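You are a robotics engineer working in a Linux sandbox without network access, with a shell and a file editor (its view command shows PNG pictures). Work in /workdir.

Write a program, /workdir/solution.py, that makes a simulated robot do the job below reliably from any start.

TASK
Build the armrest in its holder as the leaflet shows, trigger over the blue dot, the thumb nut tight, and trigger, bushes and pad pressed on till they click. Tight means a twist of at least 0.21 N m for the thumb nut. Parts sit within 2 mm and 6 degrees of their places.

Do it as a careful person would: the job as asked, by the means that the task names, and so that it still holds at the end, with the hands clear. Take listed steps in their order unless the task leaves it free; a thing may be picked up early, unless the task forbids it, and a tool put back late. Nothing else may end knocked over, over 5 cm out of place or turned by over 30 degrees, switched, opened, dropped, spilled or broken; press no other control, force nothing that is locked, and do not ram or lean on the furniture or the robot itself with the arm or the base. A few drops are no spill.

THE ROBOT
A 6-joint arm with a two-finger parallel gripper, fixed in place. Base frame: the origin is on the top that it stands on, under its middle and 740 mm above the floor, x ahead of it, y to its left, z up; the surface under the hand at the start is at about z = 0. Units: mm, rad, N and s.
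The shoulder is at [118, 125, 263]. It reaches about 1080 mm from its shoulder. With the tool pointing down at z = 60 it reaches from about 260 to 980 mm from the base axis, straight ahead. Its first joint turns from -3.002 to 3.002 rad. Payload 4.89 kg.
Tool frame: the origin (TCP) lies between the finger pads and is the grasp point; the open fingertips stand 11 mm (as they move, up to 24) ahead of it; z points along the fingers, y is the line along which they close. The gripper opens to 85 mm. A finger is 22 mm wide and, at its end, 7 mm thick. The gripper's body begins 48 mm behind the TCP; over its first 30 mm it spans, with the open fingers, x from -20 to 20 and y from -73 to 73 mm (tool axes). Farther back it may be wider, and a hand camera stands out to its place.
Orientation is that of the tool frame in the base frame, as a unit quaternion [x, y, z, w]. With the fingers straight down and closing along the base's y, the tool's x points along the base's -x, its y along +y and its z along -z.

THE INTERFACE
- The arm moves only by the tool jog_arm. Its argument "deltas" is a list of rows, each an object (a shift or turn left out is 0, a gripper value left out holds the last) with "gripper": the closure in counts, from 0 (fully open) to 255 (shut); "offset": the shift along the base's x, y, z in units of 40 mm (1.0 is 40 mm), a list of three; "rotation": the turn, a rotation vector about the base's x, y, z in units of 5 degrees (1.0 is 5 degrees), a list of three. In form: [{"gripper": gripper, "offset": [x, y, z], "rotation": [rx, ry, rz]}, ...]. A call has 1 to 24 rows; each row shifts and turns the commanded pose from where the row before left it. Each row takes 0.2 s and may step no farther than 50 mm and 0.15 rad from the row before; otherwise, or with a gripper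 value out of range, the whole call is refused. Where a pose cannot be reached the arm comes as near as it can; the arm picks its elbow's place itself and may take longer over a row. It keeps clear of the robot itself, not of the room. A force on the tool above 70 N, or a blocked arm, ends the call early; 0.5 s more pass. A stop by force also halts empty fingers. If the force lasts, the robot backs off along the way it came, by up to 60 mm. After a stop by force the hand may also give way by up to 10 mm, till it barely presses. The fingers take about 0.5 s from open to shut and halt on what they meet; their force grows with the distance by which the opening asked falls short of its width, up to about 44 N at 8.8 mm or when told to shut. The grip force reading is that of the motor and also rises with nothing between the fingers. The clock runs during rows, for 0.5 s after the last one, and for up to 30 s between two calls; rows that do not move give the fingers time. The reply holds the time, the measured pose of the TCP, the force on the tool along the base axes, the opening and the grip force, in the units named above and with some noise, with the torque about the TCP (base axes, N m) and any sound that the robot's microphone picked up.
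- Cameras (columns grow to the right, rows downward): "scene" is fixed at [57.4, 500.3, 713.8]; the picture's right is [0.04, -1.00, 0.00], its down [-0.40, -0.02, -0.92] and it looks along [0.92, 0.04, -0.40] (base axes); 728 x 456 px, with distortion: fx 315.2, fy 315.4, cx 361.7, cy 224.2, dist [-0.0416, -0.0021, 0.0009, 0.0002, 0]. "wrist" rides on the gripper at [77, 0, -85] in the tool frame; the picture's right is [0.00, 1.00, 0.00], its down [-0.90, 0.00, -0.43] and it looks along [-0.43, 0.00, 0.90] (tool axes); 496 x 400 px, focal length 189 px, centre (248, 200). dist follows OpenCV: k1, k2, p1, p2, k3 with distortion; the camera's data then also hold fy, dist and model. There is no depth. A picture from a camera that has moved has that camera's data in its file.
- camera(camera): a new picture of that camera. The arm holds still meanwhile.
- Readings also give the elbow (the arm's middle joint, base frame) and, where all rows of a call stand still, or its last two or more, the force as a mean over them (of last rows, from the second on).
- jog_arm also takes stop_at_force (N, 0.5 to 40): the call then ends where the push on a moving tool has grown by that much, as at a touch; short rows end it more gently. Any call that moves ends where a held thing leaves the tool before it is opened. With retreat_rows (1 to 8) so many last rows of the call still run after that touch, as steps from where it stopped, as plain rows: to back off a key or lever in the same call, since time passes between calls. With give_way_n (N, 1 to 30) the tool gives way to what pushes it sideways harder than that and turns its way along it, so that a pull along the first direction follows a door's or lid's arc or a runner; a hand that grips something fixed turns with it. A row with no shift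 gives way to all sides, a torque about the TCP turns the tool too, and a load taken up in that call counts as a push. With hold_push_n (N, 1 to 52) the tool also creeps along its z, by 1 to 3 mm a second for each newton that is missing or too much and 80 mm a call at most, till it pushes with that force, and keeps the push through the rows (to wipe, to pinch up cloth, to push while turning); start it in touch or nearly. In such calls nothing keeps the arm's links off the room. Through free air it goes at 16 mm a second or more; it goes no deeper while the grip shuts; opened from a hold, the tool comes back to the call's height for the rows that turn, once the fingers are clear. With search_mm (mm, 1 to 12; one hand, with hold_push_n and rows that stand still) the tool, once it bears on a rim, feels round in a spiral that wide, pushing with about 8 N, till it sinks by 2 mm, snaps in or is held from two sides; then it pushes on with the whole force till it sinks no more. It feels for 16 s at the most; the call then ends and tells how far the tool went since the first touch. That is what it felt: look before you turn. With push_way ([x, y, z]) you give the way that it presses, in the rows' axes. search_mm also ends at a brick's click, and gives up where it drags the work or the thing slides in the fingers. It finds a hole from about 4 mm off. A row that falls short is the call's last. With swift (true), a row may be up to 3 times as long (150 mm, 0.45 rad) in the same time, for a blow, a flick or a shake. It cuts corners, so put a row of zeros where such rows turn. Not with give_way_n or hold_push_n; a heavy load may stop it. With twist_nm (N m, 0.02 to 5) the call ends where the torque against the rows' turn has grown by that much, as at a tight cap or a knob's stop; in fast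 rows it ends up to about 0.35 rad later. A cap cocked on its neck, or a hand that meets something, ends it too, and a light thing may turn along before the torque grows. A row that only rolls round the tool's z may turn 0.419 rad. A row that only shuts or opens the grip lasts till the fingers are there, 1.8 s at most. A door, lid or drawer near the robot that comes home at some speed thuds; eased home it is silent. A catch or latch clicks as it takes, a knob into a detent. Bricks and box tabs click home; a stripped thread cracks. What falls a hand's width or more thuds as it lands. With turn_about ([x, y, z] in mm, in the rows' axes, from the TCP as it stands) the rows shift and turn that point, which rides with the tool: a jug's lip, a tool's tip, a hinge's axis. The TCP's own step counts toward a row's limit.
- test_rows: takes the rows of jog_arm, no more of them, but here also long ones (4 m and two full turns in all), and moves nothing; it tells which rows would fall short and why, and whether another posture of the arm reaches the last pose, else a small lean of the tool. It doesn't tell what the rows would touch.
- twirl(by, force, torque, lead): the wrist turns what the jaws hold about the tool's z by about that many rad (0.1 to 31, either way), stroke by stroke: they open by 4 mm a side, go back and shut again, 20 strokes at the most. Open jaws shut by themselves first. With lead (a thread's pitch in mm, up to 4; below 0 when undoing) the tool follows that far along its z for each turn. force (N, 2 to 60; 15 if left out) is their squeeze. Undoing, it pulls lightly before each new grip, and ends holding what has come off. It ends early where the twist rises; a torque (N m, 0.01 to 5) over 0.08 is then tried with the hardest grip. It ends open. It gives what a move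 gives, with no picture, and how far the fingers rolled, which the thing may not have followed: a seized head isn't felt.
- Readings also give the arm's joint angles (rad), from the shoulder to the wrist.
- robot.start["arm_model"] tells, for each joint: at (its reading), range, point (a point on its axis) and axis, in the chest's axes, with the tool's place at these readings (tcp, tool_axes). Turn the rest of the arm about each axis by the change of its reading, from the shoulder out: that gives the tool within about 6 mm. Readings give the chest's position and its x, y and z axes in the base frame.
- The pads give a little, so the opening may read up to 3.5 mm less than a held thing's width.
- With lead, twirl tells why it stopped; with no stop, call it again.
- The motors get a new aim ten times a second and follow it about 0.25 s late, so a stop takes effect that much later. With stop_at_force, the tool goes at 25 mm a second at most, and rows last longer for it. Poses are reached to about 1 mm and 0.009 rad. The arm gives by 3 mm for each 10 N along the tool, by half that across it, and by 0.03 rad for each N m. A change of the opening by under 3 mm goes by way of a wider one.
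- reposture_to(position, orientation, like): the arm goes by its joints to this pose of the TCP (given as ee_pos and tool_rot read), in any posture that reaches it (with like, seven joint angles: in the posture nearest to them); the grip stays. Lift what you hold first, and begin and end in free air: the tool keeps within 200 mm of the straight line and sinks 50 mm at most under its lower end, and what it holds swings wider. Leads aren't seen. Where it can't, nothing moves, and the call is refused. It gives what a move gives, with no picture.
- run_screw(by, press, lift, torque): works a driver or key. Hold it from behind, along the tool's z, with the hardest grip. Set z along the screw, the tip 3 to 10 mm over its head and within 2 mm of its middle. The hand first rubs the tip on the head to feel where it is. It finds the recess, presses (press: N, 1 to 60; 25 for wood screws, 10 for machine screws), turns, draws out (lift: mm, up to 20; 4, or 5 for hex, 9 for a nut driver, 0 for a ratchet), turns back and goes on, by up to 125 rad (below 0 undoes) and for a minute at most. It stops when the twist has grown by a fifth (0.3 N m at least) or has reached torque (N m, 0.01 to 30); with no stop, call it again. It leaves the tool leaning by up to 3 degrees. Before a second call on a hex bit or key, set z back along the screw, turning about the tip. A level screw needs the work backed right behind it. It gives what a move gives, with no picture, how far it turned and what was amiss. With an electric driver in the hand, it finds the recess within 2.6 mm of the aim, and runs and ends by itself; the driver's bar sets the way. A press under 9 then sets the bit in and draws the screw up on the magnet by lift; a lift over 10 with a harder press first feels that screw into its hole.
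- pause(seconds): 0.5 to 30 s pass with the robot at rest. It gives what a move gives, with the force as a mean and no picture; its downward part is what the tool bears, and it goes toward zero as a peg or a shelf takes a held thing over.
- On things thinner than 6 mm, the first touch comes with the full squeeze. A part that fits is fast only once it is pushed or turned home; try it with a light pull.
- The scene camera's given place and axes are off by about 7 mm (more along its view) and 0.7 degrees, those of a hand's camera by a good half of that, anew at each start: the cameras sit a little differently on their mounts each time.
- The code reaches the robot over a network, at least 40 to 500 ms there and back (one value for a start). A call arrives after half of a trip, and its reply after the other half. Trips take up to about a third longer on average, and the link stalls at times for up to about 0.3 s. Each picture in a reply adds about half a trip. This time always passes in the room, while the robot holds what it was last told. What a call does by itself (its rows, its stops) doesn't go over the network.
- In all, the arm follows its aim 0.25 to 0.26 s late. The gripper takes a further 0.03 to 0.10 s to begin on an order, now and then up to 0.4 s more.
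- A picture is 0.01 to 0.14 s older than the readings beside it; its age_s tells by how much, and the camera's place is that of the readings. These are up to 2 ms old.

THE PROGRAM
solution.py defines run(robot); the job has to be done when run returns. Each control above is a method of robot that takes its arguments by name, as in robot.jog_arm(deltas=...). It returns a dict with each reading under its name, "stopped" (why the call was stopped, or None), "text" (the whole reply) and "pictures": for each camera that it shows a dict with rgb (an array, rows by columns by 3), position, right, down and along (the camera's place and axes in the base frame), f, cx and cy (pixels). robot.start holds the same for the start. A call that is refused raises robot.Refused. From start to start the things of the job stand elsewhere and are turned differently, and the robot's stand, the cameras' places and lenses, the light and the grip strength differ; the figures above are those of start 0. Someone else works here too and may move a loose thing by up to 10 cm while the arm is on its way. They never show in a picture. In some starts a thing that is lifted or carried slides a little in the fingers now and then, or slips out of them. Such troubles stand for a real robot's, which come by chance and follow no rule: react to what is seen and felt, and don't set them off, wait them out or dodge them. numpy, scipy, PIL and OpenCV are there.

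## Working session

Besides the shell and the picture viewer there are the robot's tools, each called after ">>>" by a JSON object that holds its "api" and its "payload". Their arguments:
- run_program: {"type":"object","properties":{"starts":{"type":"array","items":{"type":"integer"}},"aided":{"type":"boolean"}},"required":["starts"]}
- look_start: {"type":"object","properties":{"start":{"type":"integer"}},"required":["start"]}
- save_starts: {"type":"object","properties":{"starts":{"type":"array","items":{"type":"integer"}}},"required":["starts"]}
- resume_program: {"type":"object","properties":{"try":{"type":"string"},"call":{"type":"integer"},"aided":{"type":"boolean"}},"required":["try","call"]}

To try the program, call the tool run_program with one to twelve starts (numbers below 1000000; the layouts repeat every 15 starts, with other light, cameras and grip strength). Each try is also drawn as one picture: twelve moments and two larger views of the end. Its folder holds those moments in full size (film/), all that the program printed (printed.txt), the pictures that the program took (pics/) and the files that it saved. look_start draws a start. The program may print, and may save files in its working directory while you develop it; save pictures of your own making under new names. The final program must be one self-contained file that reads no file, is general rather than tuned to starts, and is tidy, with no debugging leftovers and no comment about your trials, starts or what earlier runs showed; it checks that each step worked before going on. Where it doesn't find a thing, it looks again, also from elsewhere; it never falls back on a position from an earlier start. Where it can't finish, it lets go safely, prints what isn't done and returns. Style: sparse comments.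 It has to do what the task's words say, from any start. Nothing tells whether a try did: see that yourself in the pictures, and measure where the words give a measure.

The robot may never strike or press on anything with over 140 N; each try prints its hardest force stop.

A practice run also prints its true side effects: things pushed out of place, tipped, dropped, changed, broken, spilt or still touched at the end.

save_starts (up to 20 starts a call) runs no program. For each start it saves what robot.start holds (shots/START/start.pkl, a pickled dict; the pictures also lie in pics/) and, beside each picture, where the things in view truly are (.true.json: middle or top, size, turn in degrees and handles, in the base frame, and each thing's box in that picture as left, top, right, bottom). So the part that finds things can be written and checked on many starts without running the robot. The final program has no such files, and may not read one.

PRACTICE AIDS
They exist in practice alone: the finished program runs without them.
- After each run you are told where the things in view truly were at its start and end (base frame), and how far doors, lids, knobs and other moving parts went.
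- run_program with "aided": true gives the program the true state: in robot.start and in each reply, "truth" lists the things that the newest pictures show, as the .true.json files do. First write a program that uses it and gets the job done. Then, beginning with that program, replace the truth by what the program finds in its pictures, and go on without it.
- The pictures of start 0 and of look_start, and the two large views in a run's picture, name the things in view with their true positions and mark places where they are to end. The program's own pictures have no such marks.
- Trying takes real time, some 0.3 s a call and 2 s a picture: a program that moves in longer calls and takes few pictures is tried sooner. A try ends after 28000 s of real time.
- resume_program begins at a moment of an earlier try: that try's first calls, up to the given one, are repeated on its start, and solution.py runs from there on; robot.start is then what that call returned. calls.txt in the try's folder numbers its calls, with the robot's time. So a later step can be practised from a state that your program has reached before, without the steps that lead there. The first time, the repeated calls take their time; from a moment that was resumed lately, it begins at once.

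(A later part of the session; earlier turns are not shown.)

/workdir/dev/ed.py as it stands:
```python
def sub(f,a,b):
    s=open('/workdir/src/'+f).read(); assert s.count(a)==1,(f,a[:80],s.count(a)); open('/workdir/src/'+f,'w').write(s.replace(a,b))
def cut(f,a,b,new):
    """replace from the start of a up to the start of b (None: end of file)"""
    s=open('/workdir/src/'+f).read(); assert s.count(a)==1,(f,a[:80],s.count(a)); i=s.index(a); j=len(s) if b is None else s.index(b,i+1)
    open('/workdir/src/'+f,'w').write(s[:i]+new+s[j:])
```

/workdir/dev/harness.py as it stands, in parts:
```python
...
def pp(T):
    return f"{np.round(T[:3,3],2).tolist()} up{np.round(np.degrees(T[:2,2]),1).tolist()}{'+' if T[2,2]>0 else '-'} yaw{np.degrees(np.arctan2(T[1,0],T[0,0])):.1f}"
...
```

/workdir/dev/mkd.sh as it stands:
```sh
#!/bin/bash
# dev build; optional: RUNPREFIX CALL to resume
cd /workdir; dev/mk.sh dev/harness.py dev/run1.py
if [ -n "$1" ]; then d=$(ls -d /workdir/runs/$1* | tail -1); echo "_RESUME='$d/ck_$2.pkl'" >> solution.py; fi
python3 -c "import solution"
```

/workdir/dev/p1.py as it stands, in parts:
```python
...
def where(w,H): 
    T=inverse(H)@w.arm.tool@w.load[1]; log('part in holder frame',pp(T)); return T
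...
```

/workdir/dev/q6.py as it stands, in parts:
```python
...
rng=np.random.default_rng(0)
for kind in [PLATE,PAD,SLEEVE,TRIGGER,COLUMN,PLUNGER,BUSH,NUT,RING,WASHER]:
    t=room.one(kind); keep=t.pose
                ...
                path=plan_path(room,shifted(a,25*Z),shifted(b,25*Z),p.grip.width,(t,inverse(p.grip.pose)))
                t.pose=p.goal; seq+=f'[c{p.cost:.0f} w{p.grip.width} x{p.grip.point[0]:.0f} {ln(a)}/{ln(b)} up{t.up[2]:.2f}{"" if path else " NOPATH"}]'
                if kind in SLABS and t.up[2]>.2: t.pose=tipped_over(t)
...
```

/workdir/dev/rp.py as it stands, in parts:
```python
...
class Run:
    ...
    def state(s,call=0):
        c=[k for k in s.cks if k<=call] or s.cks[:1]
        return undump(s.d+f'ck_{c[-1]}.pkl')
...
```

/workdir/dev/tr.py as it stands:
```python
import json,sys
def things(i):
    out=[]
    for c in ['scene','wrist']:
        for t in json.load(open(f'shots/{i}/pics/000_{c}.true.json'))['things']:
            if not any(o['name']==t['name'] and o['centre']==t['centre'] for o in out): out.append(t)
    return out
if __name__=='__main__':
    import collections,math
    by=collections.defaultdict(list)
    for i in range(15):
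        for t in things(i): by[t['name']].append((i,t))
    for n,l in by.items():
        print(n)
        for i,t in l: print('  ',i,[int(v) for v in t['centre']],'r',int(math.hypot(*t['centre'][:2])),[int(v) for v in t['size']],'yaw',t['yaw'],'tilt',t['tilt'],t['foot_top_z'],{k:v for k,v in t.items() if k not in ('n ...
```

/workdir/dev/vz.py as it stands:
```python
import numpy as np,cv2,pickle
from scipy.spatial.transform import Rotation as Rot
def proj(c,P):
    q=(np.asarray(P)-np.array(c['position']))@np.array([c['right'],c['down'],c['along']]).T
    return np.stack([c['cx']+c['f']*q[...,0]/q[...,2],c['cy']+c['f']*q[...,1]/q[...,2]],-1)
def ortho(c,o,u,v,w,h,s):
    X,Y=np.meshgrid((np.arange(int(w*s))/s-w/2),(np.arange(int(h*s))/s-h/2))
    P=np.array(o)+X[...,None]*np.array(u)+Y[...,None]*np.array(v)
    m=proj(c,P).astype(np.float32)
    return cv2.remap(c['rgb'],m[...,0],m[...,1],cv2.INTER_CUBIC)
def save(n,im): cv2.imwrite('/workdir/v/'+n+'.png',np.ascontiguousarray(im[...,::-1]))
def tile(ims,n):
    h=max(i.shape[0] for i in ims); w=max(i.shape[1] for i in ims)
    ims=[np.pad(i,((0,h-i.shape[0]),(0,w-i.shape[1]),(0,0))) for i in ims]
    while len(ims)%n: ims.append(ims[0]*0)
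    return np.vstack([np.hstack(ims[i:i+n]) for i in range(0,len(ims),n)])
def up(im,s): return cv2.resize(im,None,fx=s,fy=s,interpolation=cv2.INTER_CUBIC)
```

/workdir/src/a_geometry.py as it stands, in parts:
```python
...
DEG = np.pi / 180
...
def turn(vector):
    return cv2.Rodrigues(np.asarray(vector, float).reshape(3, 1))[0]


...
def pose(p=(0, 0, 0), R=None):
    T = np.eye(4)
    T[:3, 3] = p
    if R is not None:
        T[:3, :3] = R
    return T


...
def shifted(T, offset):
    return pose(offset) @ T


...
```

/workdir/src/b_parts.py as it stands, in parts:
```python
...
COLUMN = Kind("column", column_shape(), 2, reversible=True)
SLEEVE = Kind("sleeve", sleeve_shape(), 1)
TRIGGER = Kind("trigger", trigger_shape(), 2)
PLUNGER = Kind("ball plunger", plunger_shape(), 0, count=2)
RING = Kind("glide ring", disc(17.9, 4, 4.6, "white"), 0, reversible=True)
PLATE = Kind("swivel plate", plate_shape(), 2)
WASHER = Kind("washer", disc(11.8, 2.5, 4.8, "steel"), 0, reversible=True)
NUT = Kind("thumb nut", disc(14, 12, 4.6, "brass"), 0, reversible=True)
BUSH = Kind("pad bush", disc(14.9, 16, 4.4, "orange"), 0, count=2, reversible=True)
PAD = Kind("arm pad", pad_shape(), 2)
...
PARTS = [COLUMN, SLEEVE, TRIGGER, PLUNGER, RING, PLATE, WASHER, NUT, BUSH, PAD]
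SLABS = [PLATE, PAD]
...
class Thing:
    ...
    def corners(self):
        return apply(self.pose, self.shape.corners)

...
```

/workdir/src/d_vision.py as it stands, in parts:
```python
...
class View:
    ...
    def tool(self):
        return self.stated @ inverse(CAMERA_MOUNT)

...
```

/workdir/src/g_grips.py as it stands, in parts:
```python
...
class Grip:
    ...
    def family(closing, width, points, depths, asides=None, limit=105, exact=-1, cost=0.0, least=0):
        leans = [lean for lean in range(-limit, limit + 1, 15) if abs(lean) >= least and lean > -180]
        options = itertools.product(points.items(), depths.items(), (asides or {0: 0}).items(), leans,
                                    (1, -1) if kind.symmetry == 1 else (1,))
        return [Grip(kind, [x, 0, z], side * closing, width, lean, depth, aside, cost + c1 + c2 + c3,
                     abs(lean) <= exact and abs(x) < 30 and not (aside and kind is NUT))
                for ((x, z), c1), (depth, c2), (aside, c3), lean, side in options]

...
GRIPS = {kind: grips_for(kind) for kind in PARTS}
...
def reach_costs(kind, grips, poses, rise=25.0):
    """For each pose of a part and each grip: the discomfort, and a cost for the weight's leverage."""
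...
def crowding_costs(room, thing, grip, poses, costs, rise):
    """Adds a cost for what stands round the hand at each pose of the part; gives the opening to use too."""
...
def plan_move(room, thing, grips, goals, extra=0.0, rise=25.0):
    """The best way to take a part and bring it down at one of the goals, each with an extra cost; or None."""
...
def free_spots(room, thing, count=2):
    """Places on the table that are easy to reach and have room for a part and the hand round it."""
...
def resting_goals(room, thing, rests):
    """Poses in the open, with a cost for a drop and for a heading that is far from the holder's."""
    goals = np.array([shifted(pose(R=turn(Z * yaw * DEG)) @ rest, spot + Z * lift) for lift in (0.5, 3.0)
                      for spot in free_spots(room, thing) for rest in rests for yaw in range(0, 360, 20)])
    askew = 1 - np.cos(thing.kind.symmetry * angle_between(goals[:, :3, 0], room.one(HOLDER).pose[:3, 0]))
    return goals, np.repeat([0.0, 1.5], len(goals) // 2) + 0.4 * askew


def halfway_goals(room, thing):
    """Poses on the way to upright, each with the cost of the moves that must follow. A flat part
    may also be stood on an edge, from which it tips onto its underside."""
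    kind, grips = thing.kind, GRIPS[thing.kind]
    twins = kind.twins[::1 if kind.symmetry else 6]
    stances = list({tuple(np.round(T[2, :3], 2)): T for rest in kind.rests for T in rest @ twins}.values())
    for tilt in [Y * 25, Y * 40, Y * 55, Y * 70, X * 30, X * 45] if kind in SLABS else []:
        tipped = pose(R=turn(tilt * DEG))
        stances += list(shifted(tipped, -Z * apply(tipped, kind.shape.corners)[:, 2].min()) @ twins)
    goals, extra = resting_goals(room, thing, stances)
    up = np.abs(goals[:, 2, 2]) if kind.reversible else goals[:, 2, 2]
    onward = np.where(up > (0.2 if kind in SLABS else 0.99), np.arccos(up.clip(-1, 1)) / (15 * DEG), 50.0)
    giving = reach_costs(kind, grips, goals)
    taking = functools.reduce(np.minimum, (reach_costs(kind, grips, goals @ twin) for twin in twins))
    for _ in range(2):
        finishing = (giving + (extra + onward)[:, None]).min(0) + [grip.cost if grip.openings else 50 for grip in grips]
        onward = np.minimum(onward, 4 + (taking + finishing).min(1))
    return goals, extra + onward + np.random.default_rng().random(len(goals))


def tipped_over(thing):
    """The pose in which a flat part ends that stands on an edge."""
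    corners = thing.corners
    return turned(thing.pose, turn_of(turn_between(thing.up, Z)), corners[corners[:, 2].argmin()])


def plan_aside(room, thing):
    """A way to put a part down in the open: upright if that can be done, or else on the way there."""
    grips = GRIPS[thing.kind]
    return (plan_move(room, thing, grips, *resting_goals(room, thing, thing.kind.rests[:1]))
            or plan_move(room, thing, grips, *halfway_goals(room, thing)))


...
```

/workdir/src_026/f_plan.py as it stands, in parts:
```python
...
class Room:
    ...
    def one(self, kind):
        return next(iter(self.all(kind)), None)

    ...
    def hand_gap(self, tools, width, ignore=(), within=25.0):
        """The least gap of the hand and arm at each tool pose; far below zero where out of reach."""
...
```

```bash
cd /workdir/dev; cat > q7.py <<'E'
from rp import *
w=Run('026_start32').state(); room=w.room
rng=np.random.default_rng(0)
def why(t):
    grips=GRIPS[t.kind]; kind=t.kind
    starts=t.pose@kind.twins
    tk=reach_costs(kind,grips,starts)
    goals,extra=resting_goals(room,t,kind.rests[:1]) if kind is not PLATE else halfway_goals(room,t)
    gv=reach_costs(kind,grips,goals)+extra[:,None]
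    b=tk.min(0)+gv.min(0)+[g.cost for g in grips]
    for k in np.argsort(b)[:8]:
        if np.isfinite(b[k]):
            g=grips[k]; a,_=crowding_costs(room,t,g,starts,tk[:,k],25.); c,_=crowding_costs(room,t,g,goals,gv[:,k],25.)
            i=tk[:,k].argmin(); tool=starts[i]@g.pose
            print('  grip',g.width,g.point,'open',g.openings,'b %.1f take %.1f/%.1f give %.1f/%.1f'%(b[k],tk[:,k].min(),a.min(),gv[:,k].min(),c.min()),'gaps',[round(room.hand_gap(tool[None],wd,[t],5.)[0],2) for wd in (g.width,g.width+6)],'goal up %.2f'%goals[gv[:,k].argmin()][2,2])
for kind,ri in [(TRIGGER,1),(PLATE,2)]:
    t=room.one(kind); keep=t.pose
    for trial in range(3):
        spot=free_spots(room,t,3)[trial]; t.pose=shifted(pose(R=turn(Z*rng.uniform(0,6.3)))@kind.rests[ri],spot)
        for k in range(3):
            p=plan_aside(room,t); print(kind.name,pp(t.pose),'->',pp(p.goal),round(p.cost,1))
            if p.goal[2,2]>.2: break
            why(t); t.pose=p.goal
    t.pose=keep
E
python3 q7.py
```

```text
trigger [522.83, 358.16, 7.66] up[-43.6, 36.6]+ yaw-130.1 -> [504.0, 374.0, 0.2] up[-0.0, -0.0]+ yaw0.0 4.8
trigger [329.6, 430.84, 7.66] up[56.4, 7.3]+ yaw97.4 -> [414.0, 434.0, 0.2] up[0.0, 0.0]+ yaw160.0 4.7
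trigger [257.72, 457.79, 7.66] up[14.5, -55.0]+ yaw14.8 -> [414.0, 434.0, 0.2] up[-0.0, -0.0]+ yaw20.0 5.1
swivel plate [503.8, 375.92, 17.14] up[3.0, -28.8]- yaw6.0 -> [504.0, 374.0, 15.91] up[0.0, 40.5]+ yaw-0.0 12.2
swivel plate [355.77, 404.77, 17.14] up[-26.5, -11.6]- yaw-66.4 -> [294.0, 402.07, 17.64] up[0.0, 28.9]- yaw180.0 16.1
  grip 7 [0.  0.  3.5] open [(25, 0), (18, 0.5), (13, 2)] b 10.8 take 3.4/inf give 5.4/5.4 gaps [np.float64(-100.0), np.float64(-100.0)] goal up 0.71
  grip 7 [0.  0.  3.5] open [(25, 0), (18, 0.5), (13, 2)] b 10.9 take 3.4/inf give 5.4/5.7 gaps [np.float64(-100.0), np.float64(-100.0)] goal up 0.87
  grip 7 [0.  0.  3.5] open [(25, 0), (18, 0.5), (13, 2)] b 11.8 take 3.4/inf give 5.4/5.4 gaps [np.float64(-100.0), np.float64(-100.0)] goal up 0.71
  grip 7 [0.  0.  3.5] open [(25, 0), (18, 0.5), (13, 2)] b 11.9 take 3.4/inf give 5.4/5.4 gaps [np.float64(-100.0), np.float64(-100.0)] goal up 0.87
  grip 42 [0.  0.  3.5] open [] b 12.3 take 3.4/inf give 8.0/inf gaps [np.float64(0.45), np.float64(0.84)] goal up 0.57
  grip 42 [0.  0.  3.5] open [] b 12.4 take 3.3/inf give 8.2/inf gaps [np.float64(-100.0), np.float64(-100.0)] goal up 0.34
  grip 42 [0.  0.  3.5] open [] b 12.5 take 2.3/inf give 9.2/inf gaps [np.float64(-100.0), np.float64(-100.0)] goal up 0.34
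  grip 42 [0.  0.  3.5] open [] b 12.6 take 2.4/inf give 9.3/inf gaps [np.float64(0.75), np.float64(1.33)] goal up 0.34
swivel plate [294.0, 402.07, 17.64] up[0.0, 28.9]- yaw180.0 -> [444.0, 402.07, 17.64] up[0.0, 28.9]- yaw180.0 15.9
  grip 7 [0.  0.  3.5] open [(25, 0), (18, 0.5), (13, 2)] b 10.7 take 3.4/inf give 5.3/5.4 gaps [np.float64(-124.22), np.float64(-124.22)] goal up 0.87
  grip 7 [0.  0.  3.5] open [(25, 0), (18, 0.5), (13, 2)] b 10.8 take 3.4/inf give 5.5/5.5 gaps [np.float64(-124.22), np.float64(-124.22)] goal up 0.71
  grip 7 [0.  0.  3.5] open [(25, 0), (18, 0.5), (13, 2)] b 10.9 take 3.5/inf give 5.5/6.0 gaps [np.float64(-115.89), np.float64(-115.89)] goal up 0.71
  grip 7 [0.  0.  3.5] open [(25, 0), (18, 0.5), (13, 2)] b 11.1 take 3.5/inf give 5.6/5.6 gaps [np.float64(-115.89), np.float64(-115.89)] goal up 0.71
  grip 7 [0.  0.  3.5] open [(25, 0), (18, 0.5), (13, 2)] b 11.7 take 3.4/inf give 5.3/5.4 gaps [np.float64(-129.4), np.float64(-129.4)] goal up 0.87
  grip 7 [0.  0.  3.5] open [(25, 0), (18, 0.5), (13, 2)] b 11.8 take 3.4/inf give 5.5/5.5 gaps [np.float64(-129.4), np.float64(-129.4)] goal up 0.71
  grip 7 [0.  0.  3.5] open [(25, 0), (18, 0.5), (13, 2)] b 11.9 take 3.5/inf give 5.5/5.8 gaps [np.float64(-120.89), np.float64(-120.89)] goal up 0.71
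  grip 7 [0.  0.  3.5] open [(25, 0), (18, 0.5), (13, 2)] b 12.1 take 3.5/inf give 5.6/5.9 gaps [np.float64(-120.89), np.float64(-120.89)] goal up 0.71
swivel plate [444.0, 402.07, 17.64] up[0.0, 28.9]- yaw180.0 -> [594.66, 402.19, 17.64] up[-9.9, 27.2]- yaw-160.0 15.9
  grip 7 [0.  0.  3.5] open [(25, 0), (18, 0.5), (13, 2)] b 10.8 take 3.4/inf give 5.4/5.5 gaps [np.float64(-124.22), np.float64(-124.22)] goal up 0.87
  grip 7 [0.  0.  3.5] open [(25, 0), (18, 0.5), (13, 2)] b 10.8 take 3.4/inf give 5.5/5.5 gaps [np.float64(-124.22), np.float64(-124.22)] goal up 0.87
  grip 7 [0.  0.  3.5] open [(25, 0), (18, 0.5), (13, 2)] b 10.9 take 3.4/inf give 5.5/5.7 gaps [np.float64(-115.89), np.float64(-115.89)] goal up 0.87
  grip 7 [0.  0.  3.5] open [(25, 0), (18, 0.5), (13, 2)] b 10.9 take 3.4/inf give 5.5/5.6 gaps [np.float64(-115.89), np.float64(-115.89)] goal up 0.87
  grip 7 [0.  0.  3.5] open [(25, 0), (18, 0.5), (13, 2)] b 11.8 take 3.4/inf give 5.4/5.4 gaps [np.float64(-129.4), np.float64(-129.4)] goal up 0.87
  grip 7 [0.  0.  3.5] open [(25, 0), (18, 0.5), (13, 2)] b 11.8 take 3.4/inf give 5.5/5.5 gaps [np.float64(-129.4), np.float64(-129.4)] goal up 0.87
  grip 7 [0.  0.  3.5] open [(25, 0), (18, 0.5), (13, 2)] b 11.9 take 3.4/inf give 5.5/5.5 gaps [np.float64(-120.89), np.float64(-120.89)] goal up 0.87
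  grip 7 [0.  0.  3.5] open [(25, 0), (18, 0.5), (13, 2)] b 12.0 take 3.4/inf give 5.5/5.5 gaps [np.float64(-120.89), np.float64(-120.89)] goal up 0.87
swivel plate [684.98, 405.66, 17.14] up[-14.7, -24.9]- yaw-30.5 -> [535.24, 372.52, 17.64] up[-18.6, 22.1]- yaw-140.0 16.4
  grip 7 [0.  0.  3.5] open [(25, 0), (18, 0.5), (13, 2)] b 10.7 take 3.5/inf give 5.2/5.2 gaps [np.float64(-7.52), np.float64(-7.52)] goal up 0.71
  grip 7 [0.  0.  3.5] open [(25, 0), (18, 0.5), (13, 2)] b 10.8 take 3.5/inf give 5.3/5.3 gaps [np.float64(-7.52), np.float64(-7.52)] goal up 0.87
  grip 7 [0.  0.  3.5] open [(25, 0), (18, 0.5), (13, 2)] b 10.9 take 3.6/inf give 5.3/5.3 gaps [np.float64(-24.62), np.float64(-24.62)] goal up 0.71
  grip 7 [0.  0.  3.5] open [(25, 0), (18, 0.5), (13, 2)] b 10.9 take 3.6/inf give 5.4/5.5 gaps [np.float64(-24.62), np.float64(-24.62)] goal up 0.87
  grip 7 [0.  0.  3.5] open [(25, 0), (18, 0.5), (13, 2)] b 11.3 take 3.9/inf give 5.4/5.7 gaps [np.float64(0.38), np.float64(0.38)] goal up 0.87
  grip 7 [0.  0.  3.5] open [(25, 0), (18, 0.5), (13, 2)] b 11.4 take 3.9/inf give 5.4/5.5 gaps [np.float64(0.38), np.float64(0.38)] goal up 0.87
  grip 7 [0.  0.  3.5] open [(25, 0), (18, 0.5), (13, 2)] b 11.7 take 3.5/inf give 5.2/5.2 gaps [np.float64(-4.08), np.float64(-4.08)] goal up 0.71
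  grip 7 [0.  0.  3.5] open [(25, 0), (18, 0.5), (13, 2)] b 11.8 take 3.5/inf give 5.3/5.3 gaps [np.float64(-4.08), np.float64(-4.08)] goal up 0.87
swivel plate [535.24, 372.52, 17.64] up[-18.6, 22.1]- yaw-140.0 -> [355.24, 402.52, 17.64] up[-18.6, 22.1]- yaw-140.0 15.9
  grip 7 [0.  0.  3.5] open [(25, 0), (18, 0.5), (13, 2)] b 10.7 take 3.2/inf give 5.4/5.4 gaps [np.float64(-100.0), np.float64(-100.0)] goal up 0.71
  grip 7 [0.  0.  3.5] open [(25, 0), (18, 0.5), (13, 2)] b 10.7 take 3.2/inf give 5.5/5.5 gaps [np.float64(-100.0), np.float64(-100.0)] goal up 0.87
  grip 7 [0.  0.  3.5] open [(25, 0), (18, 0.5), (13, 2)] b 10.9 take 3.3/inf give 5.6/5.6 gaps [np.float64(-100.0), np.float64(-100.0)] goal up 0.71
  grip 7 [0.  0.  3.5] open [(25, 0), (18, 0.5), (13, 2)] b 10.9 take 3.4/inf give 5.5/5.5 gaps [np.float64(-77.79), np.float64(-77.79)] goal up 0.71
  grip 7 [0.  0.  3.5] open [(25, 0), (18, 0.5), (13, 2)] b 10.9 take 3.3/inf give 5.6/5.8 gaps [np.float64(-100.0), np.float64(-100.0)] goal up 0.87
  grip 7 [0.  0.  3.5] open [(25, 0), (18, 0.5), (13, 2)] b 11.0 take 3.4/inf give 5.6/5.6 gaps [np.float64(-77.79), np.float64(-77.79)] goal up 0.87
  grip 7 [0.  0.  3.5] open [(25, 0), (18, 0.5), (13, 2)] b 11.7 take 3.2/inf give 5.4/5.4 gaps [np.float64(-100.0), np.float64(-100.0)] goal up 0.71
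  grip 7 [0.  0.  3.5] open [(25, 0), (18, 0.5), (13, 2)] b 11.7 take 3.2/inf give 5.5/5.5 gaps [np.float64(-100.0), np.float64(-100.0)] goal up 0.87
swivel plate [355.24, 402.52, 17.64] up[-18.6, 22.1]- yaw-140.0 -> [444.0, 402.07, 17.64] up[0.0, 28.9]- yaw180.0 16.0
  grip 7 [0.  0.  3.5] open [(25, 0), (18, 0.5), (13, 2)] b 10.7 take 3.3/inf give 5.4/5.7 gaps [np.float64(-67.08), np.float64(-67.08)] goal up 0.71
  grip 7 [0.  0.  3.5] open [(25, 0), (18, 0.5), (13, 2)] b 10.7 take 3.3/inf give 5.4/5.4 gaps [np.float64(-67.08), np.float64(-67.08)] goal up 0.71
  grip 7 [0.  0.  3.5] open [(25, 0), (18, 0.5), (13, 2)] b 10.9 take 3.3/inf give 5.5/5.9 gaps [np.float64(-100.0), np.float64(-100.0)] goal up 0.87
  grip 7 [0.  0.  3.5] open [(25, 0), (18, 0.5), (13, 2)] b 10.9 take 3.4/inf give 5.5/5.9 gaps [np.float64(-107.79), np.float64(-107.79)] goal up 0.71
  grip 7 [0.  0.  3.5] open [(25, 0), (18, 0.5), (13, 2)] b 10.9 take 3.3/inf give 5.6/5.6 gaps [np.float64(-100.0), np.float64(-100.0)] goal up 0.71
  grip 7 [0.  0.  3.5] open [(25, 0), (18, 0.5), (13, 2)] b 10.9 take 3.4/inf give 5.5/5.6 gaps [np.float64(-107.79), np.float64(-107.79)] goal up 0.87
  grip 7 [0.  0.  3.5] open [(25, 0), (18, 0.5), (13, 2)] b 11.7 take 3.3/inf give 5.4/5.5 gaps [np.float64(-71.05), np.float64(-71.05)] goal up 0.71
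  grip 7 [0.  0.  3.5] open [(25, 0), (18, 0.5), (13, 2)] b 11.7 take 3.3/inf give 5.5/5.5 gaps [np.float64(-71.05), np.float64(-71.05)] goal up 0.71
```

```bash
cd /workdir/dev; cat ed.py; python3 - <<'E'
from ed import *
cut('g_grips.py','''    goals, extra = resting_goals(room, thing, stances)
''','''def tipped_over(thing):''','''    goals, extra = resting_goals(room, thing, stances)
    lying = shifted(goals[:len(goals) // 2], -0.5 * Z)
    up = np.abs(lying[:, 2, 2]) if kind.reversible else lying[:, 2, 2]
    onward = np.where(up > (0.2 if kind in SLABS else 0.99), np.arccos(up.clip(-1, 1)) / (15 * DEG), 50.0)
    giving = reach_costs(kind, grips, goals) + extra[:, None] + [g.cost if g.openings else np.inf for g in grips]
    takings = [reach_costs(kind, grips, lying @ twin) for twin in twins]
    for _ in range(2):
        finishing = 4 + (giving + np.tile(onward, 2)[:, None]).min(0)
        for k, (twin, taking) in itertools.product(np.argsort(finishing), zip(twins, takings)):
            costs = taking[:, k] + finishing[k]
            costs[costs > onward - 1] = np.inf
            onward = np.minimum(onward, crowding_costs(room, thing, grips[k], lying @ twin, costs, 25.0)[0])
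    return goals, extra + np.tile(onward, 2) + np.random.default_rng().random(len(goals))


''')
E
sed -n '/^def halfway_goals/,/^def plan_aside/p' ../src/g_grips.py; sh mkd.sh; time python3 q6.py
```

```text
def sub(f,a,b):
    s=open('/workdir/src/'+f).read(); assert s.count(a)==1,(f,a[:80],s.count(a)); open('/workdir/src/'+f,'w').write(s.replace(a,b))
def cut(f,a,b,new):
    """replace from the start of a up to the start of b (None: end of file)"""
    s=open('/workdir/src/'+f).read(); assert s.count(a)==1,(f,a[:80],s.count(a)); i=s.index(a); j=len(s) if b is None else s.index(b,i+1)
    open('/workdir/src/'+f,'w').write(s[:i]+new+s[j:])
def halfway_goals(room, thing):
    """Poses on the way to upright, each with the cost of the moves that must follow. A flat part
    may also be stood on an edge, from which it tips onto its underside."""
    kind, grips = thing.kind, GRIPS[thing.kind]
    twins = kind.twins[::1 if kind.symmetry else 6]
    stances = list({tuple(np.round(T[2, :3], 2)): T for rest in kind.rests for T in rest @ twins}.values())
    for tilt in [Y * 25, Y * 40, Y * 55, Y * 70, X * 30, X * 45] if kind in SLABS else []:
        tipped = pose(R=turn(tilt * DEG))
        stances += list(shifted(tipped, -Z * apply(tipped, kind.shape.corners)[:, 2].min()) @ twins)
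    goals, extra = resting_goals(room, thing, stances)
    lying = shifted(goals[:len(goals) // 2], -0.5 * Z)
    up = np.abs(lying[:, 2, 2]) if kind.reversible else lying[:, 2, 2]
    onward = np.where(up > (0.2 if kind in SLABS else 0.99), np.arccos(up.clip(-1, 1)) / (15 * DEG), 50.0)
    giving = reach_costs(kind, grips, goals) + extra[:, None] + [g.cost if g.openings else np.inf for g in grips]
    takings = [reach_costs(kind, grips, lying @ twin) for twin in twins]
    for _ in range(2):
        finishing = 4 + (giving + np.tile(onward, 2)[:, None]).min(0)
        for k, (twin, taking) in itertools.product(np.argsort(finishing), zip(twins, takings)):
            costs = taking[:, k] + finishing[k]
            costs[costs > onward - 1] = np.inf
            onward = np.minimum(onward, crowding_costs(room, thing, grips[k], lying @ twin, costs, 25.0)[0])
    return goals, extra + np.tile(onward, 2) + np.random.default_rng().random(len(goals))


def tipped_over(thing):
    """The pose in which a flat part ends that stands on an edge."""
    corners = thing.corners
    return turned(thing.pose, turn_of(turn_between(thing.up, Z)), corners[corners[:, 2].argmin()])


def plan_aside(room, thing):
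swivel plate 0.00 [c9 w7 x0 0/45 up0.71]6s | [c8 w7 x0 0/45 up0.71]3s | [c8 w7 x0 0/45 up0.71]3s
swivel plate -0.86 [c17 w42 x0 1/1 up-0.86][c12 w7 x0 60/45 up0.71]6s | [c17 w42 x0 1/1 up-0.86][c12 w7 x0 60/45 up0.71]8s | [c17 w42 x0 1/1 up-0.86][c12 w7 x0 60/45 up0.71]6s
swivel plate -1.00 [c12 w44 x0 60/50 up0.34]3s | [c16 w44 x0 0/0 up-1.00][c12 w44 x0 45/65 up0.34]5s | [c12 w44 x0 60/50 up0.34]3s
arm pad 0.00 [c8 w29 x0 0/45 up0.71]2s | [c8 w29 x0 0/45 up0.71]2s | [c7 w29 x0 0/45 up0.71]2s
arm pad -1.00 [c14 w56 x25 45/65 up0.34]2s | [c13 w56 x0 45/65 up0.34]2s | [c13 w56 x0 45/65 up0.34]2s
sleeve 0.66 [c4 w44 x0 19/30 up1.00]0s | [c4 w44 x0 19/30 up1.00]0s | [c3 w44 x0 19/30 up1.00]0s
sleeve 0.22 [c5 w44 x25 32/45 up1.00]0s | [c6 w44 x25 17/60 up1.00]0s | [c6 w44 x25 17/60 up1.00]0s
sleeve 0.07 [c9 w59 x0 26/60 up1.00]0s | [c9 w59 x0 26/60 up1.00]0s | [c10 w59 x0 26/60 up1.00]0s
sleeve 0.07 [c9 w59 x0 26/60 up1.00]0s | [c9 w59 x0 11/75 up1.00]0s | [c8 w59 x0 11/75 up1.00]0s
sleeve -0.86 [c16 w44 x0 14/58 up0.22][c6 w44 x25 32/45 up1.00]3s | [c15 w44 x0 14/58 up0.22][c5 w44 x25 32/45 up1.00]2s | [c15 w44 x0 14/58 up0.22][c5 w44 x25 32/45 up1.00]2s
trigger 0.11 [c11 w18 x0 8/8 up0.11][c5 w18 x0 38/45 up1.00]2s | [c7 w18 x0 23/60 up1.00]0s | [c11 w18 x0 7/7 up0.11][c5 w18 x0 38/45 up1.00]2s
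trigger 0.09 [c6 w24 x0 25/60 up1.00]1s | [c5 w24 x0 25/60 up1.00]0s | [c6 w24 x0 25/60 up1.00]0s
trigger -1.00 [c17 w12 x0 45/52 up0.11][c5 w18 x0 38/45 up1.00]2s | [c16 w12 x0 60/37 up0.11][c5 w18 x0 23/60 up1.00]2s | [c16 w12 x0 60/37 up0.11][c5 w18 x0 38/45 up1.00]2s
column 0.00 [c6 w21 x0 45/45 up1.00]0s | [c6 w21 x0 30/60 up1.00]0s | [c6 w21 x0 45/45 up1.00]0s
column 0.00 [c6 w46 x0 15/75 up1.00]0s | [c7 w46 x0 15/75 up1.00]0s | [c7 w46 x0 15/75 up1.00]0s
ball plunger 0.00 [c50 w12 x0 0/0 up0.00][c50 w12 x0 0/0 up0.00][c50 w12 x0 0/0 up0.00][c50 w12 x0 0/0 up0.00]1s | [c50 w12 x0 0/0 up0.00][c50 w12 x0 0/0 up0.00][c50 w12 x0 0/0 up0.00][c50 w12 x0 0/0 up0.00]1s | [c50 w12 x0 0/0 up0.00][c50 w12 x0 0/0 up0.00][c50 w12 x0 0/0 up0.00][c50 w12 x0 0/0 up0.00]1s
pad bush 0.00 [c6 w30 x0 30/60 up1.00]0s | [c5 w30 x0 45/45 up1.00]0s | [c5 w30 x0 45/45 up1.00]0s
thumb nut 0.00 [c7 w28 x0 45/45 up1.00]0s | [c6 w28 x0 45/45 up1.00]0s | [c6 w28 x0 45/45 up1.00]0s
glide ring 0.00 [c10 w36 x0 60/30 up1.00]0s | [c11 w36 x0 45/45 up1.00]0s | [c13 w36 x0 47/45 up1.00]0s
295.984 MB
real	1m25.011s
user	1m21.518s
sys	0m3.871s
```

```bash
cd /workdir/dev; cat > q7.py <<'E'
from rp import *
w=Run('026_start32').state(); room=w.room
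kind=PLUNGER; t=room.one(kind); grips=GRIPS[kind]
print(len(grips),[np.round(r,2) for r in kind.rests])
spot=free_spots(room,t,1)[0]
for lift in (0,0.25,0.5):
  out=''
  for yaw in range(0,360,30):
    t.pose=shifted(pose(R=turn(Z*yaw*DEG))@kind.rests[1],spot+Z*lift)
    p=plan_move(room,t,grips,*resting_goals(room,t,kind.rests[:1]))
    out+=' --' if not p else f' {p.cost:.1f}'
  print(lift,out)
goals,extra=resting_goals(room,t,kind.rests[:1])
gv=reach_costs(kind,grips,goals).min(0)
L=np.array([shifted(pose(R=turn(Z*yaw*DEG))@kind.rests[1],spot) for yaw in range(0,360,30)])
tk=np.min([reach_costs(kind,grips,L@tw).min(0) for tw in kind.twins[::6]],0)
for k,g in enumerate(grips):
    if np.isfinite(gv[k]+tk[k]): print(np.round(g.pose[:3,2],2),np.round(g.pose[:3,3],1),g.cost,g.openings,round(gv[k],1),round(tk[k],1))
E
python3 q7.py
```

```text
150 [array([[ 1. ,  0. , -0. ,  0. ],
       [ 0. ,  1. , -0. ,  0. ],
       [ 0. ,  0. ,  1. , -0.3],
       [ 0. ,  0. ,  0. ,  1. ]]), array([[ 0.  ,  0.  , -1.  ,  6.45],
       [ 0.  ,  1.  ,  0.  ,  0.  ],
       [ 1.  ,  0.  ,  0.  ,  5.83],
       [ 0.  ,  0.  ,  0.  ,  1.  ]])]
0  -- -- -- -- -- -- -- -- -- -- -- --
0.25  -- -- -- -- -- -- -- -- -- -- -- --
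0.5  -- -- -- -- -- -- -- -- -- -- -- --
```

```bash
cd /workdir/dev; cat >> q7.py <<'E'
for k,g in enumerate(grips):
    if np.isfinite(tk[k]): print(np.round(g.pose[:3,2],2),np.round(g.pose[:3,3],1),g.cost,g.openings,round(gv[k],1),round(tk[k],1))
print()
for k,g in enumerate(grips):
    if np.isfinite(gv[k]) and abs(g.pose[0,2])>.4: print(np.round(g.pose[:3,2],2),np.round(g.pose[:3,3],1),g.cost,g.openings,round(gv[k],1),round(tk[k],1))
E
python3 q7.py | tail -n +11; diff ../src_026/g_grips.py ../src/g_grips.py | grep -i -A2 -B2 plunger; grep -n PLUNGER ../src_026/g_grips.py -A1
```

```text
[ 1.  0. -0.] [-20.6   0.    8. ] 0.0 [(30, 0), (23, 0.5), (18, 2)] inf 0.0
[-1.  0. -0.] [20.6  0.   8. ] 0.0 [(30, 0), (23, 0.5), (18, 2)] inf 0.0
[0.97 0.   0.26] [-20.9   0.    6.5] 0.7 [(30, 0), (23, 0.5), (18, 2)] inf 0.6
[ 1.  0. -0.] [-20.6   0.   12. ] 0.7 [(30, 0), (23, 0.5), (18, 2)] inf 0.0
[-0.97  0.   -0.26] [20.9  0.   9.5] 0.7 [(30, 0), (23, 0.5), (18, 2)] inf 0.6
[-1.  0. -0.] [20.6  0.   4. ] 0.7 [(30, 0), (23, 0.5), (18, 2)] inf 0.0
[ 1.  0. -0.] [-20.6   0.    4. ] 0.7 [(30, 0), (23, 0.5), (18, 2)] inf 0.0
[ 0.97  0.   -0.26] [-20.9   0.    9.5] 0.7 [(30, 0), (23, 0.5), (18, 2)] inf 0.6
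[-1.  0. -0.] [20.6  0.  12. ] 0.7 [(30, 0), (23, 0.5), (18, 2)] inf 0.0
[-0.97  0.    0.26] [20.9  0.   6.5] 0.7 [(30, 0), (23, 0.5), (18, 2)] inf 0.6
[0.97 0.   0.26] [-21.8   0.    9.9] 1.5 [(30, 0), (23, 0.5), (18, 2)] inf 0.6
[ 1.  0. -0.] [-20.6   0.   15.5] 1.5 [(30, 0), (23, 0.5), (18, 2)] inf 0.0
[-0.71  0.   -0.71] [19.9  0.  17.3] 1.5 [(30, 0), (23, 0.5), (18, 2)] inf 2.2
[-0.87  0.   -0.5 ] [21.6  0.  11.8] 1.5 [(30, 0), (23, 0.5), (18, 2)] inf 1.3
[-0.97  0.   -0.26] [21.8  0.   6.1] 1.5 [(30, 0), (23, 0.5), (18, 2)] inf 0.6
[-1.  0. -0.] [20.6  0.   0.5] 1.5 [(30, 0), (23, 0.5), (18, 2)] inf 0.0
[ 1.  0. -0.] [-20.6   0.    0.5] 1.5 [(30, 0), (23, 0.5), (18, 2)] inf 0.0
[ 0.97  0.   -0.26] [-21.8   0.    6.1] 1.5 [(30, 0), (23, 0.5), (18, 2)] inf 0.6
[ 0.87  0.   -0.5 ] [-21.6   0.   11.8] 1.5 [(30, 0), (23, 0.5), (18, 2)] inf 1.3
[ 0.71  0.   -0.71] [-19.9   0.   17.3] 1.5 [(30, 0), (23, 0.5), (18, 2)] inf 2.2
[ 0.5   0.   -0.87] [-16.8   0.   22.1] 1.5 [(30, 0), (23, 0.5), (18, 2)] inf 3.2
[-1.  0. -0.] [20.6  0.  15.5] 1.5 [(30, 0), (23, 0.5), (18, 2)] inf 0.0
[-0.97  0.    0.26] [21.8  0.   9.9] 1.5 [(30, 0), (23, 0.5), (18, 2)] inf 0.6
[0.97 0.   0.26] [-21.8   0.    2.2] 1.5 [(30, 0), (23, 0.5), (18, 2)] inf 0.6
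[ 1.  0. -0.] [-22.6   0.    8. ] 1.5 [(30, 0), (23, 0.5), (18, 2)] inf 0.0
[ 0.97  0.   -0.26] [-21.8   0.   13.8] 1.5 [(30, 0), (23, 0.5), (18, 2)] inf 0.6
[-0.97  0.   -0.26] [21.8  0.  13.8] 1.5 [(30, 0), (23, 0.5), (18, 2)] inf 0.6
[-1.  0. -0.] [22.6  0.   8. ] 1.5 [(30, 0), (23, 0.5), (18, 2)] inf 0.0
[-0.97  0.    0.26] [21.8  0.   2.2] 1.5 [(30, 0), (23, 0.5), (18, 2)] inf 0.6
[0.97 0.   0.26] [-22.9   0.    6. ] 2.2 [(30, 0), (23, 0.5), (18, 2)] inf 0.6
[ 1.  0. -0.] [-22.6   0.   12. ] 2.2 [(30, 0), (23, 0.5), (18, 2)] inf 0.0
[ 0.97  0.   -0.26] [-20.8   0.   17.7] 2.2 [(30, 0), (23, 0.5), (18, 2)] inf 0.6
[-0.87  0.   -0.5 ] [21.6  0.  15.8] 2.2 [(30, 0), (23, 0.5), (18, 2)] inf 1.3
[-0.97  0.   -0.26] [22.9  0.  10. ] 2.2 [(30, 0), (23, 0.5), (18, 2)] inf 0.6
[-1.  0. -0.] [22.6  0.   4. ] 2.2 [(30, 0), (23, 0.5), (18, 2)] inf 0.0
[-0.97  0.    0.26] [20.8  0.  -1.7] 2.2 [(30, 0), (23, 0.5), (18, 2)] inf 0.6
[0.97 0.   0.26] [-20.8   0.   -1.7] 2.2 [(30, 0), (23, 0.5), (18, 2)] inf 0.6
[ 1.  0. -0.] [-22.6   0.    4. ] 2.2 [(30, 0), (23, 0.5), (18, 2)] inf 0.0
[ 0.97  0.   -0.26] [-22.9   0.   10. ] 2.2 [(30, 0), (23, 0.5), (18, 2)] inf 0.6
[ 0.87  0.   -0.5 ] [-21.6   0.   15.8] 2.2 [(30, 0), (23, 0.5), (18, 2)] inf 1.3
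[-0.97  0.   -0.26] [20.8  0.  17.7] 2.2 [(30, 0), (23, 0.5), (18, 2)] inf 0.6
[-1.  0. -0.] [22.6  0.  12. ] 2.2 [(30, 0), (23, 0.5), (18, 2)] inf 0.0
[-0.97  0.    0.26] [22.9  0.   6. ] 2.2 [(30, 0), (23, 0.5), (18, 2)] inf 0.6
[0.97 0.   0.26] [-23.8   0.    9.4] 3.0 [(30, 0), (23, 0.5), (18, 2)] inf 0.6
[ 1.  0. -0.] [-22.6   0.   15.5] 3.0 [(30, 0), (23, 0.5), (18, 2)] inf 0.0
[-0.71  0.   -0.71] [21.3  0.  18.7] 3.0 [(30, 0), (23, 0.5), (18, 2)] inf 2.2
[-0.87  0.   -0.5 ] [23.3  0.  12.8] 3.0 [(30, 0), (23, 0.5), (18, 2)] inf 1.3
[-0.97  0.   -0.26] [23.8  0.   6.6] 3.0 [(30, 0), (23, 0.5), (18, 2)] inf 0.6
[-1.  0. -0.] [22.6  0.   0.5] 3.0 [(30, 0), (23, 0.5), (18, 2)] inf 0.0
[ 1.  0. -0.] [-22.6   0.    0.5] 3.0 [(30, 0), (23, 0.5), (18, 2)] inf 0.0
[ 0.97  0.   -0.26] [-23.8   0.    6.6] 3.0 [(30, 0), (23, 0.5), (18, 2)] inf 0.6
[ 0.87  0.   -0.5 ] [-23.3   0.   12.8] 3.0 [(30, 0), (23, 0.5), (18, 2)] inf 1.3
[ 0.71  0.   -0.71] [-21.3   0.   18.7] 3.0 [(30, 0), (23, 0.5), (18, 2)] inf 2.2
[ 0.5   0.   -0.87] [-17.8   0.   23.8] 3.0 [(30, 0), (23, 0.5), (18, 2)] inf 3.2
[-1.  0. -0.] [22.6  0.  15.5] 3.0 [(30, 0), (23, 0.5), (18, 2)] inf 0.0
[-0.97  0.    0.26] [23.8  0.   9.4] 3.0 [(30, 0), (23, 0.5), (18, 2)] inf 0.6

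[ 0.71  0.   -0.71] [-14.6   0.   22.6] 0.0 [(30, 0), (23, 0.5), (18, 2)] 2.2 inf
[ 0.5   0.   -0.87] [-10.3   0.   25.8] 0.0 [(30, 0), (23, 0.5), (18, 2)] 1.3 inf
[-0.5   0.   -0.87] [10.3  0.  25.8] 0.0 [(30, 0), (23, 0.5), (18, 2)] 1.3 inf
[-0.71  0.   -0.71] [14.6  0.  22.6] 0.0 [(30, 0), (23, 0.5), (18, 2)] 2.2 inf
[ 0.71  0.   -0.71] [-11.7   0.   25.4] 0.7 [(30, 0), (23, 0.5), (18, 2)] 2.2 inf
[ 0.5   0.   -0.87] [-6.8  0.  27.8] 0.7 [(30, 0), (23, 0.5), (18, 2)] 1.3 inf
[-0.5   0.   -0.87] [ 6.8  0.  27.8] 0.7 [(30, 0), (23, 0.5), (18, 2)] 1.3 inf
[-0.71  0.   -0.71] [11.7  0.  25.4] 0.7 [(30, 0), (23, 0.5), (18, 2)] 2.2 inf
[-0.87  0.   -0.5 ] [15.8  0.  21.8] 0.7 [(30, 0), (23, 0.5), (18, 2)] 3.2 inf
[ 0.71  0.   -0.71] [-9.3  0.  27.9] 1.5 [(30, 0), (23, 0.5), (18, 2)] 2.2 inf
[ 0.5   0.   -0.87] [-3.8  0.  29.6] 1.5 [(30, 0), (23, 0.5), (18, 2)] 1.3 inf
[-0.5   0.   -0.87] [ 3.8  0.  29.6] 1.5 [(30, 0), (23, 0.5), (18, 2)] 1.3 inf
[-0.71  0.   -0.71] [ 9.3  0.  27.9] 1.5 [(30, 0), (23, 0.5), (18, 2)] 2.2 inf
[-0.87  0.   -0.5 ] [14.1  0.  24.8] 1.5 [(30, 0), (23, 0.5), (18, 2)] 3.2 inf
[ 0.71  0.   -0.71] [-16.   0.  24.] 1.5 [(30, 0), (23, 0.5), (18, 2)] 2.2 inf
[ 0.5   0.   -0.87] [-11.3   0.   27.6] 1.5 [(30, 0), (23, 0.5), (18, 2)] 1.3 inf
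[-0.5   0.   -0.87] [11.3  0.  27.6] 1.5 [(30, 0), (23, 0.5), (18, 2)] 1.3 inf
[-0.71  0.   -0.71] [16.  0. 24.] 1.5 [(30, 0), (23, 0.5), (18, 2)] 2.2 inf
[-0.87  0.   -0.5 ] [19.6  0.  19.3] 1.5 [(30, 0), (23, 0.5), (18, 2)] 3.2 inf
[ 0.71  0.   -0.71] [-13.2   0.   26.8] 2.2 [(30, 0), (23, 0.5), (18, 2)] 2.2 inf
[ 0.5   0.   -0.87] [-7.8  0.  29.6] 2.2 [(30, 0), (23, 0.5), (18, 2)] 1.3 inf
[-0.5   0.   -0.87] [14.8  0.  25.6] 2.2 [(30, 0), (23, 0.5), (18, 2)] 1.3 inf
[ 0.5   0.   -0.87] [-14.8   0.   25.6] 2.2 [(30, 0), (23, 0.5), (18, 2)] 1.3 inf
[-0.5   0.   -0.87] [ 7.8  0.  29.6] 2.2 [(30, 0), (23, 0.5), (18, 2)] 1.3 inf
[-0.71  0.   -0.71] [13.2  0.  26.8] 2.2 [(30, 0), (23, 0.5), (18, 2)] 2.2 inf
[-0.87  0.   -0.5 ] [17.6  0.  22.8] 2.2 [(30, 0), (23, 0.5), (18, 2)] 3.2 inf
[ 0.71  0.   -0.71] [-10.7   0.   29.3] 3.0 [(30, 0), (23, 0.5), (18, 2)] 2.2 inf
[ 0.5   0.   -0.87] [-4.8  0.  31.3] 3.0 [(30, 0), (23, 0.5), (18, 2)] 1.3 inf
[-0.5   0.   -0.87] [ 4.8  0.  31.3] 3.0 [(30, 0), (23, 0.5), (18, 2)] 1.3 inf
[-0.71  0.   -0.71] [10.7  0.  29.3] 3.0 [(30, 0), (23, 0.5), (18, 2)] 2.2 inf
[-0.87  0.   -0.5 ] [15.8  0.  25.8] 3.0 [(30, 0), (23, 0.5), (18, 2)] 3.2 inf
63:    if kind is PLUNGER:
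64-        return family(Y, 12, {(0, 8): 0}, {3.5: 0, 1.5: 1.5}, {0: 0, -4: 0.7, 4: 0.7, -7.5: 1.5, 7.5: 1.5}, 105, 105)
```

```bash
cd /workdir/dev; python3 - <<'E'
from ed import *
sub('g_grips.py','''        return family(Y, 12, {(0, 8): 0}, {3.5: 0, 1.5: 1.5}, {0: 0, -4: 0.7, 4: 0.7, -7.5: 1.5, 7.5: 1.5}, 105, 105)
''','''        corner = {-7.5: 1.5, 7.5: 1.5}
        return (family(Y, 12, {(0, 8): 0}, {3.5: 0, 1.5: 1.5}, {0: 0, -4: 0.7, 4: 0.7, **corner}, 105, 105)
                + family(Y, 12, {(0, 10.5): 1.5}, {3.5: 0}, corner, 30, least=30))
''')
sub('../dev/q6.py',"t.pose=p.goal; seq","t.pose=p.goal; t.pose=shifted(t.pose,-Z*t.corners[:,2].min()); seq")
sub('../dev/q6.py',"for kind in [PLATE,PAD,SLEEVE,TRIGGER,COLUMN,PLUNGER,BUSH,NUT,RING,WASHER]:","for kind in [k for k in PARTS if len(sys.argv)<2 or any(a in k.name for a in sys.argv[1:])]:")
E
sh mkd.sh; time python3 q6.py; python3 tr.py | head -60
```

```text
column 0.00 [c5 w21 x0 45/45 up1.00]0s | [c6 w21 x0 45/45 up1.00]0s | [c6 w21 x0 45/45 up1.00]0s
column 0.00 [c7 w46 x0 15/75 up1.00]0s | [c7 w46 x0 15/75 up1.00]0s | [c7 w46 x0 15/75 up1.00]0s
sleeve 0.66 [c4 w44 x0 19/30 up1.00]0s | [c3 w44 x0 19/30 up1.00]0s | [c4 w44 x0 19/30 up1.00]0s
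sleeve 0.22 [c6 w44 x25 32/45 up1.00]0s | [c6 w44 x25 17/60 up1.00]0s | [c6 w44 x25 32/45 up1.00]0s
sleeve 0.07 [c9 w59 x0 26/60 up1.00]1s | [c9 w59 x0 26/60 up1.00]0s | [c10 w59 x0 26/60 up1.00]1s
sleeve 0.07 [c9 w59 x0 11/75 up1.00]0s | [c9 w59 x0 11/75 up1.00]0s | [c9 w59 x0 11/75 up1.00]0s
sleeve -0.86 [c16 w44 x0 14/58 up0.22][c6 w44 x25 47/30 up1.00]5s | [c16 w44 x0 14/58 up0.22][c5 w44 x25 32/45 up1.00]4s | [c15 w44 x0 14/58 up0.22][c6 w44 x25 32/45 up1.00 NOPATH]6s
trigger 0.11 [c5 w18 x0 38/45 up1.00]0s | [c10 w18 x0 7/7 up0.11][c5 w18 x0 23/60 up1.00]3s | [c5 w18 x0 38/45 up1.00]0s
trigger 0.09 [c11 w24 x0 5/5 up0.09][c5 w24 x0 25/60 up1.00]3s | [c5 w24 x0 40/45 up1.00]0s | [c5 w24 x0 25/60 up1.00]0s
trigger -1.00 [c17 w12 x0 45/52 up0.11][c5 w18 x0 38/45 up1.00]3s | [c16 w12 x0 60/37 up0.11][c5 w18 x0 23/60 up1.00]2s | [c17 w12 x0 45/52 up0.11][c5 w18 x0 38/45 up1.00]2s
ball plunger 0.00 [c14 w12 x0 0/0 up0.00][c9 w12 x0 60/30 up1.00]1s | [c9 w12 x0 60/30 up1.00]0s | [c9 w12 x0 60/30 up1.00]0s
glide ring 0.00 [c13 w36 x0 47/45 up1.00]1s | [c10 w36 x0 60/30 up1.00]0s | [c11 w36 x0 45/45 up1.00]0s
swivel plate 0.00 [c8 w7 x0 0/45 up0.71]5s | [c9 w7 x0 0/45 up0.71]4s | [c8 w7 x0 0/45 up0.71]3s
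swivel plate -0.86 [c17 w42 x0 1/1 up-0.86][c12 w7 x0 60/45 up0.71]6s | [c12 w7 x0 61/47 up0.71]3s | [c12 w7 x0 61/47 up0.71]4s
swivel plate -1.00 [c12 w44 x0 60/50 up0.34]3s | [c12 w44 x0 45/65 up0.34]3s | [c12 w44 x0 60/50 up0.34]3s
thumb nut 0.00 [c7 w28 x0 30/60 up1.00]0s | [c6 w28 x0 45/45 up1.00]0s | [c6 w28 x0 45/45 up1.00]0s
pad bush 0.00 [c6 w30 x0 45/45 up1.00]0s | [c5 w30 x0 45/45 up1.00]0s | [c5 w30 x0 45/45 up1.00]0s
arm pad 0.00 [c7 w29 x0 0/45 up0.71]2s | [c8 w29 x0 0/45 up0.71]2s | [c8 w29 x0 0/45 up0.71]2s
arm pad -1.00 [c13 w56 x0 45/65 up0.34]2s | [c13 w56 x0 45/65 up0.34]2s | [c12 w56 x0 45/65 up0.34]2s
296.64 MB
real	1m28.151s
user	1m24.567s
sys	0m3.950s
Traceback (most recent call last):
  File "/workdir/dev/tr.py", line 12, in <module>
    for t in things(i): by[t['name']].append((i,t))
             ~~~~~~^^^
  File "/workdir/dev/tr.py", line 5, in things
    for t in json.load(open(f'shots/{i}/pics/000_{c}.true.json'))['things']:
                       ~~~~^^^^^^^^^^^^^^^^^^^^^^^^^^^^^^^^^^^^^
FileNotFoundError: [Errno 2] No such file or directory: 'shots/0/pics/000_scene.true.json'
```

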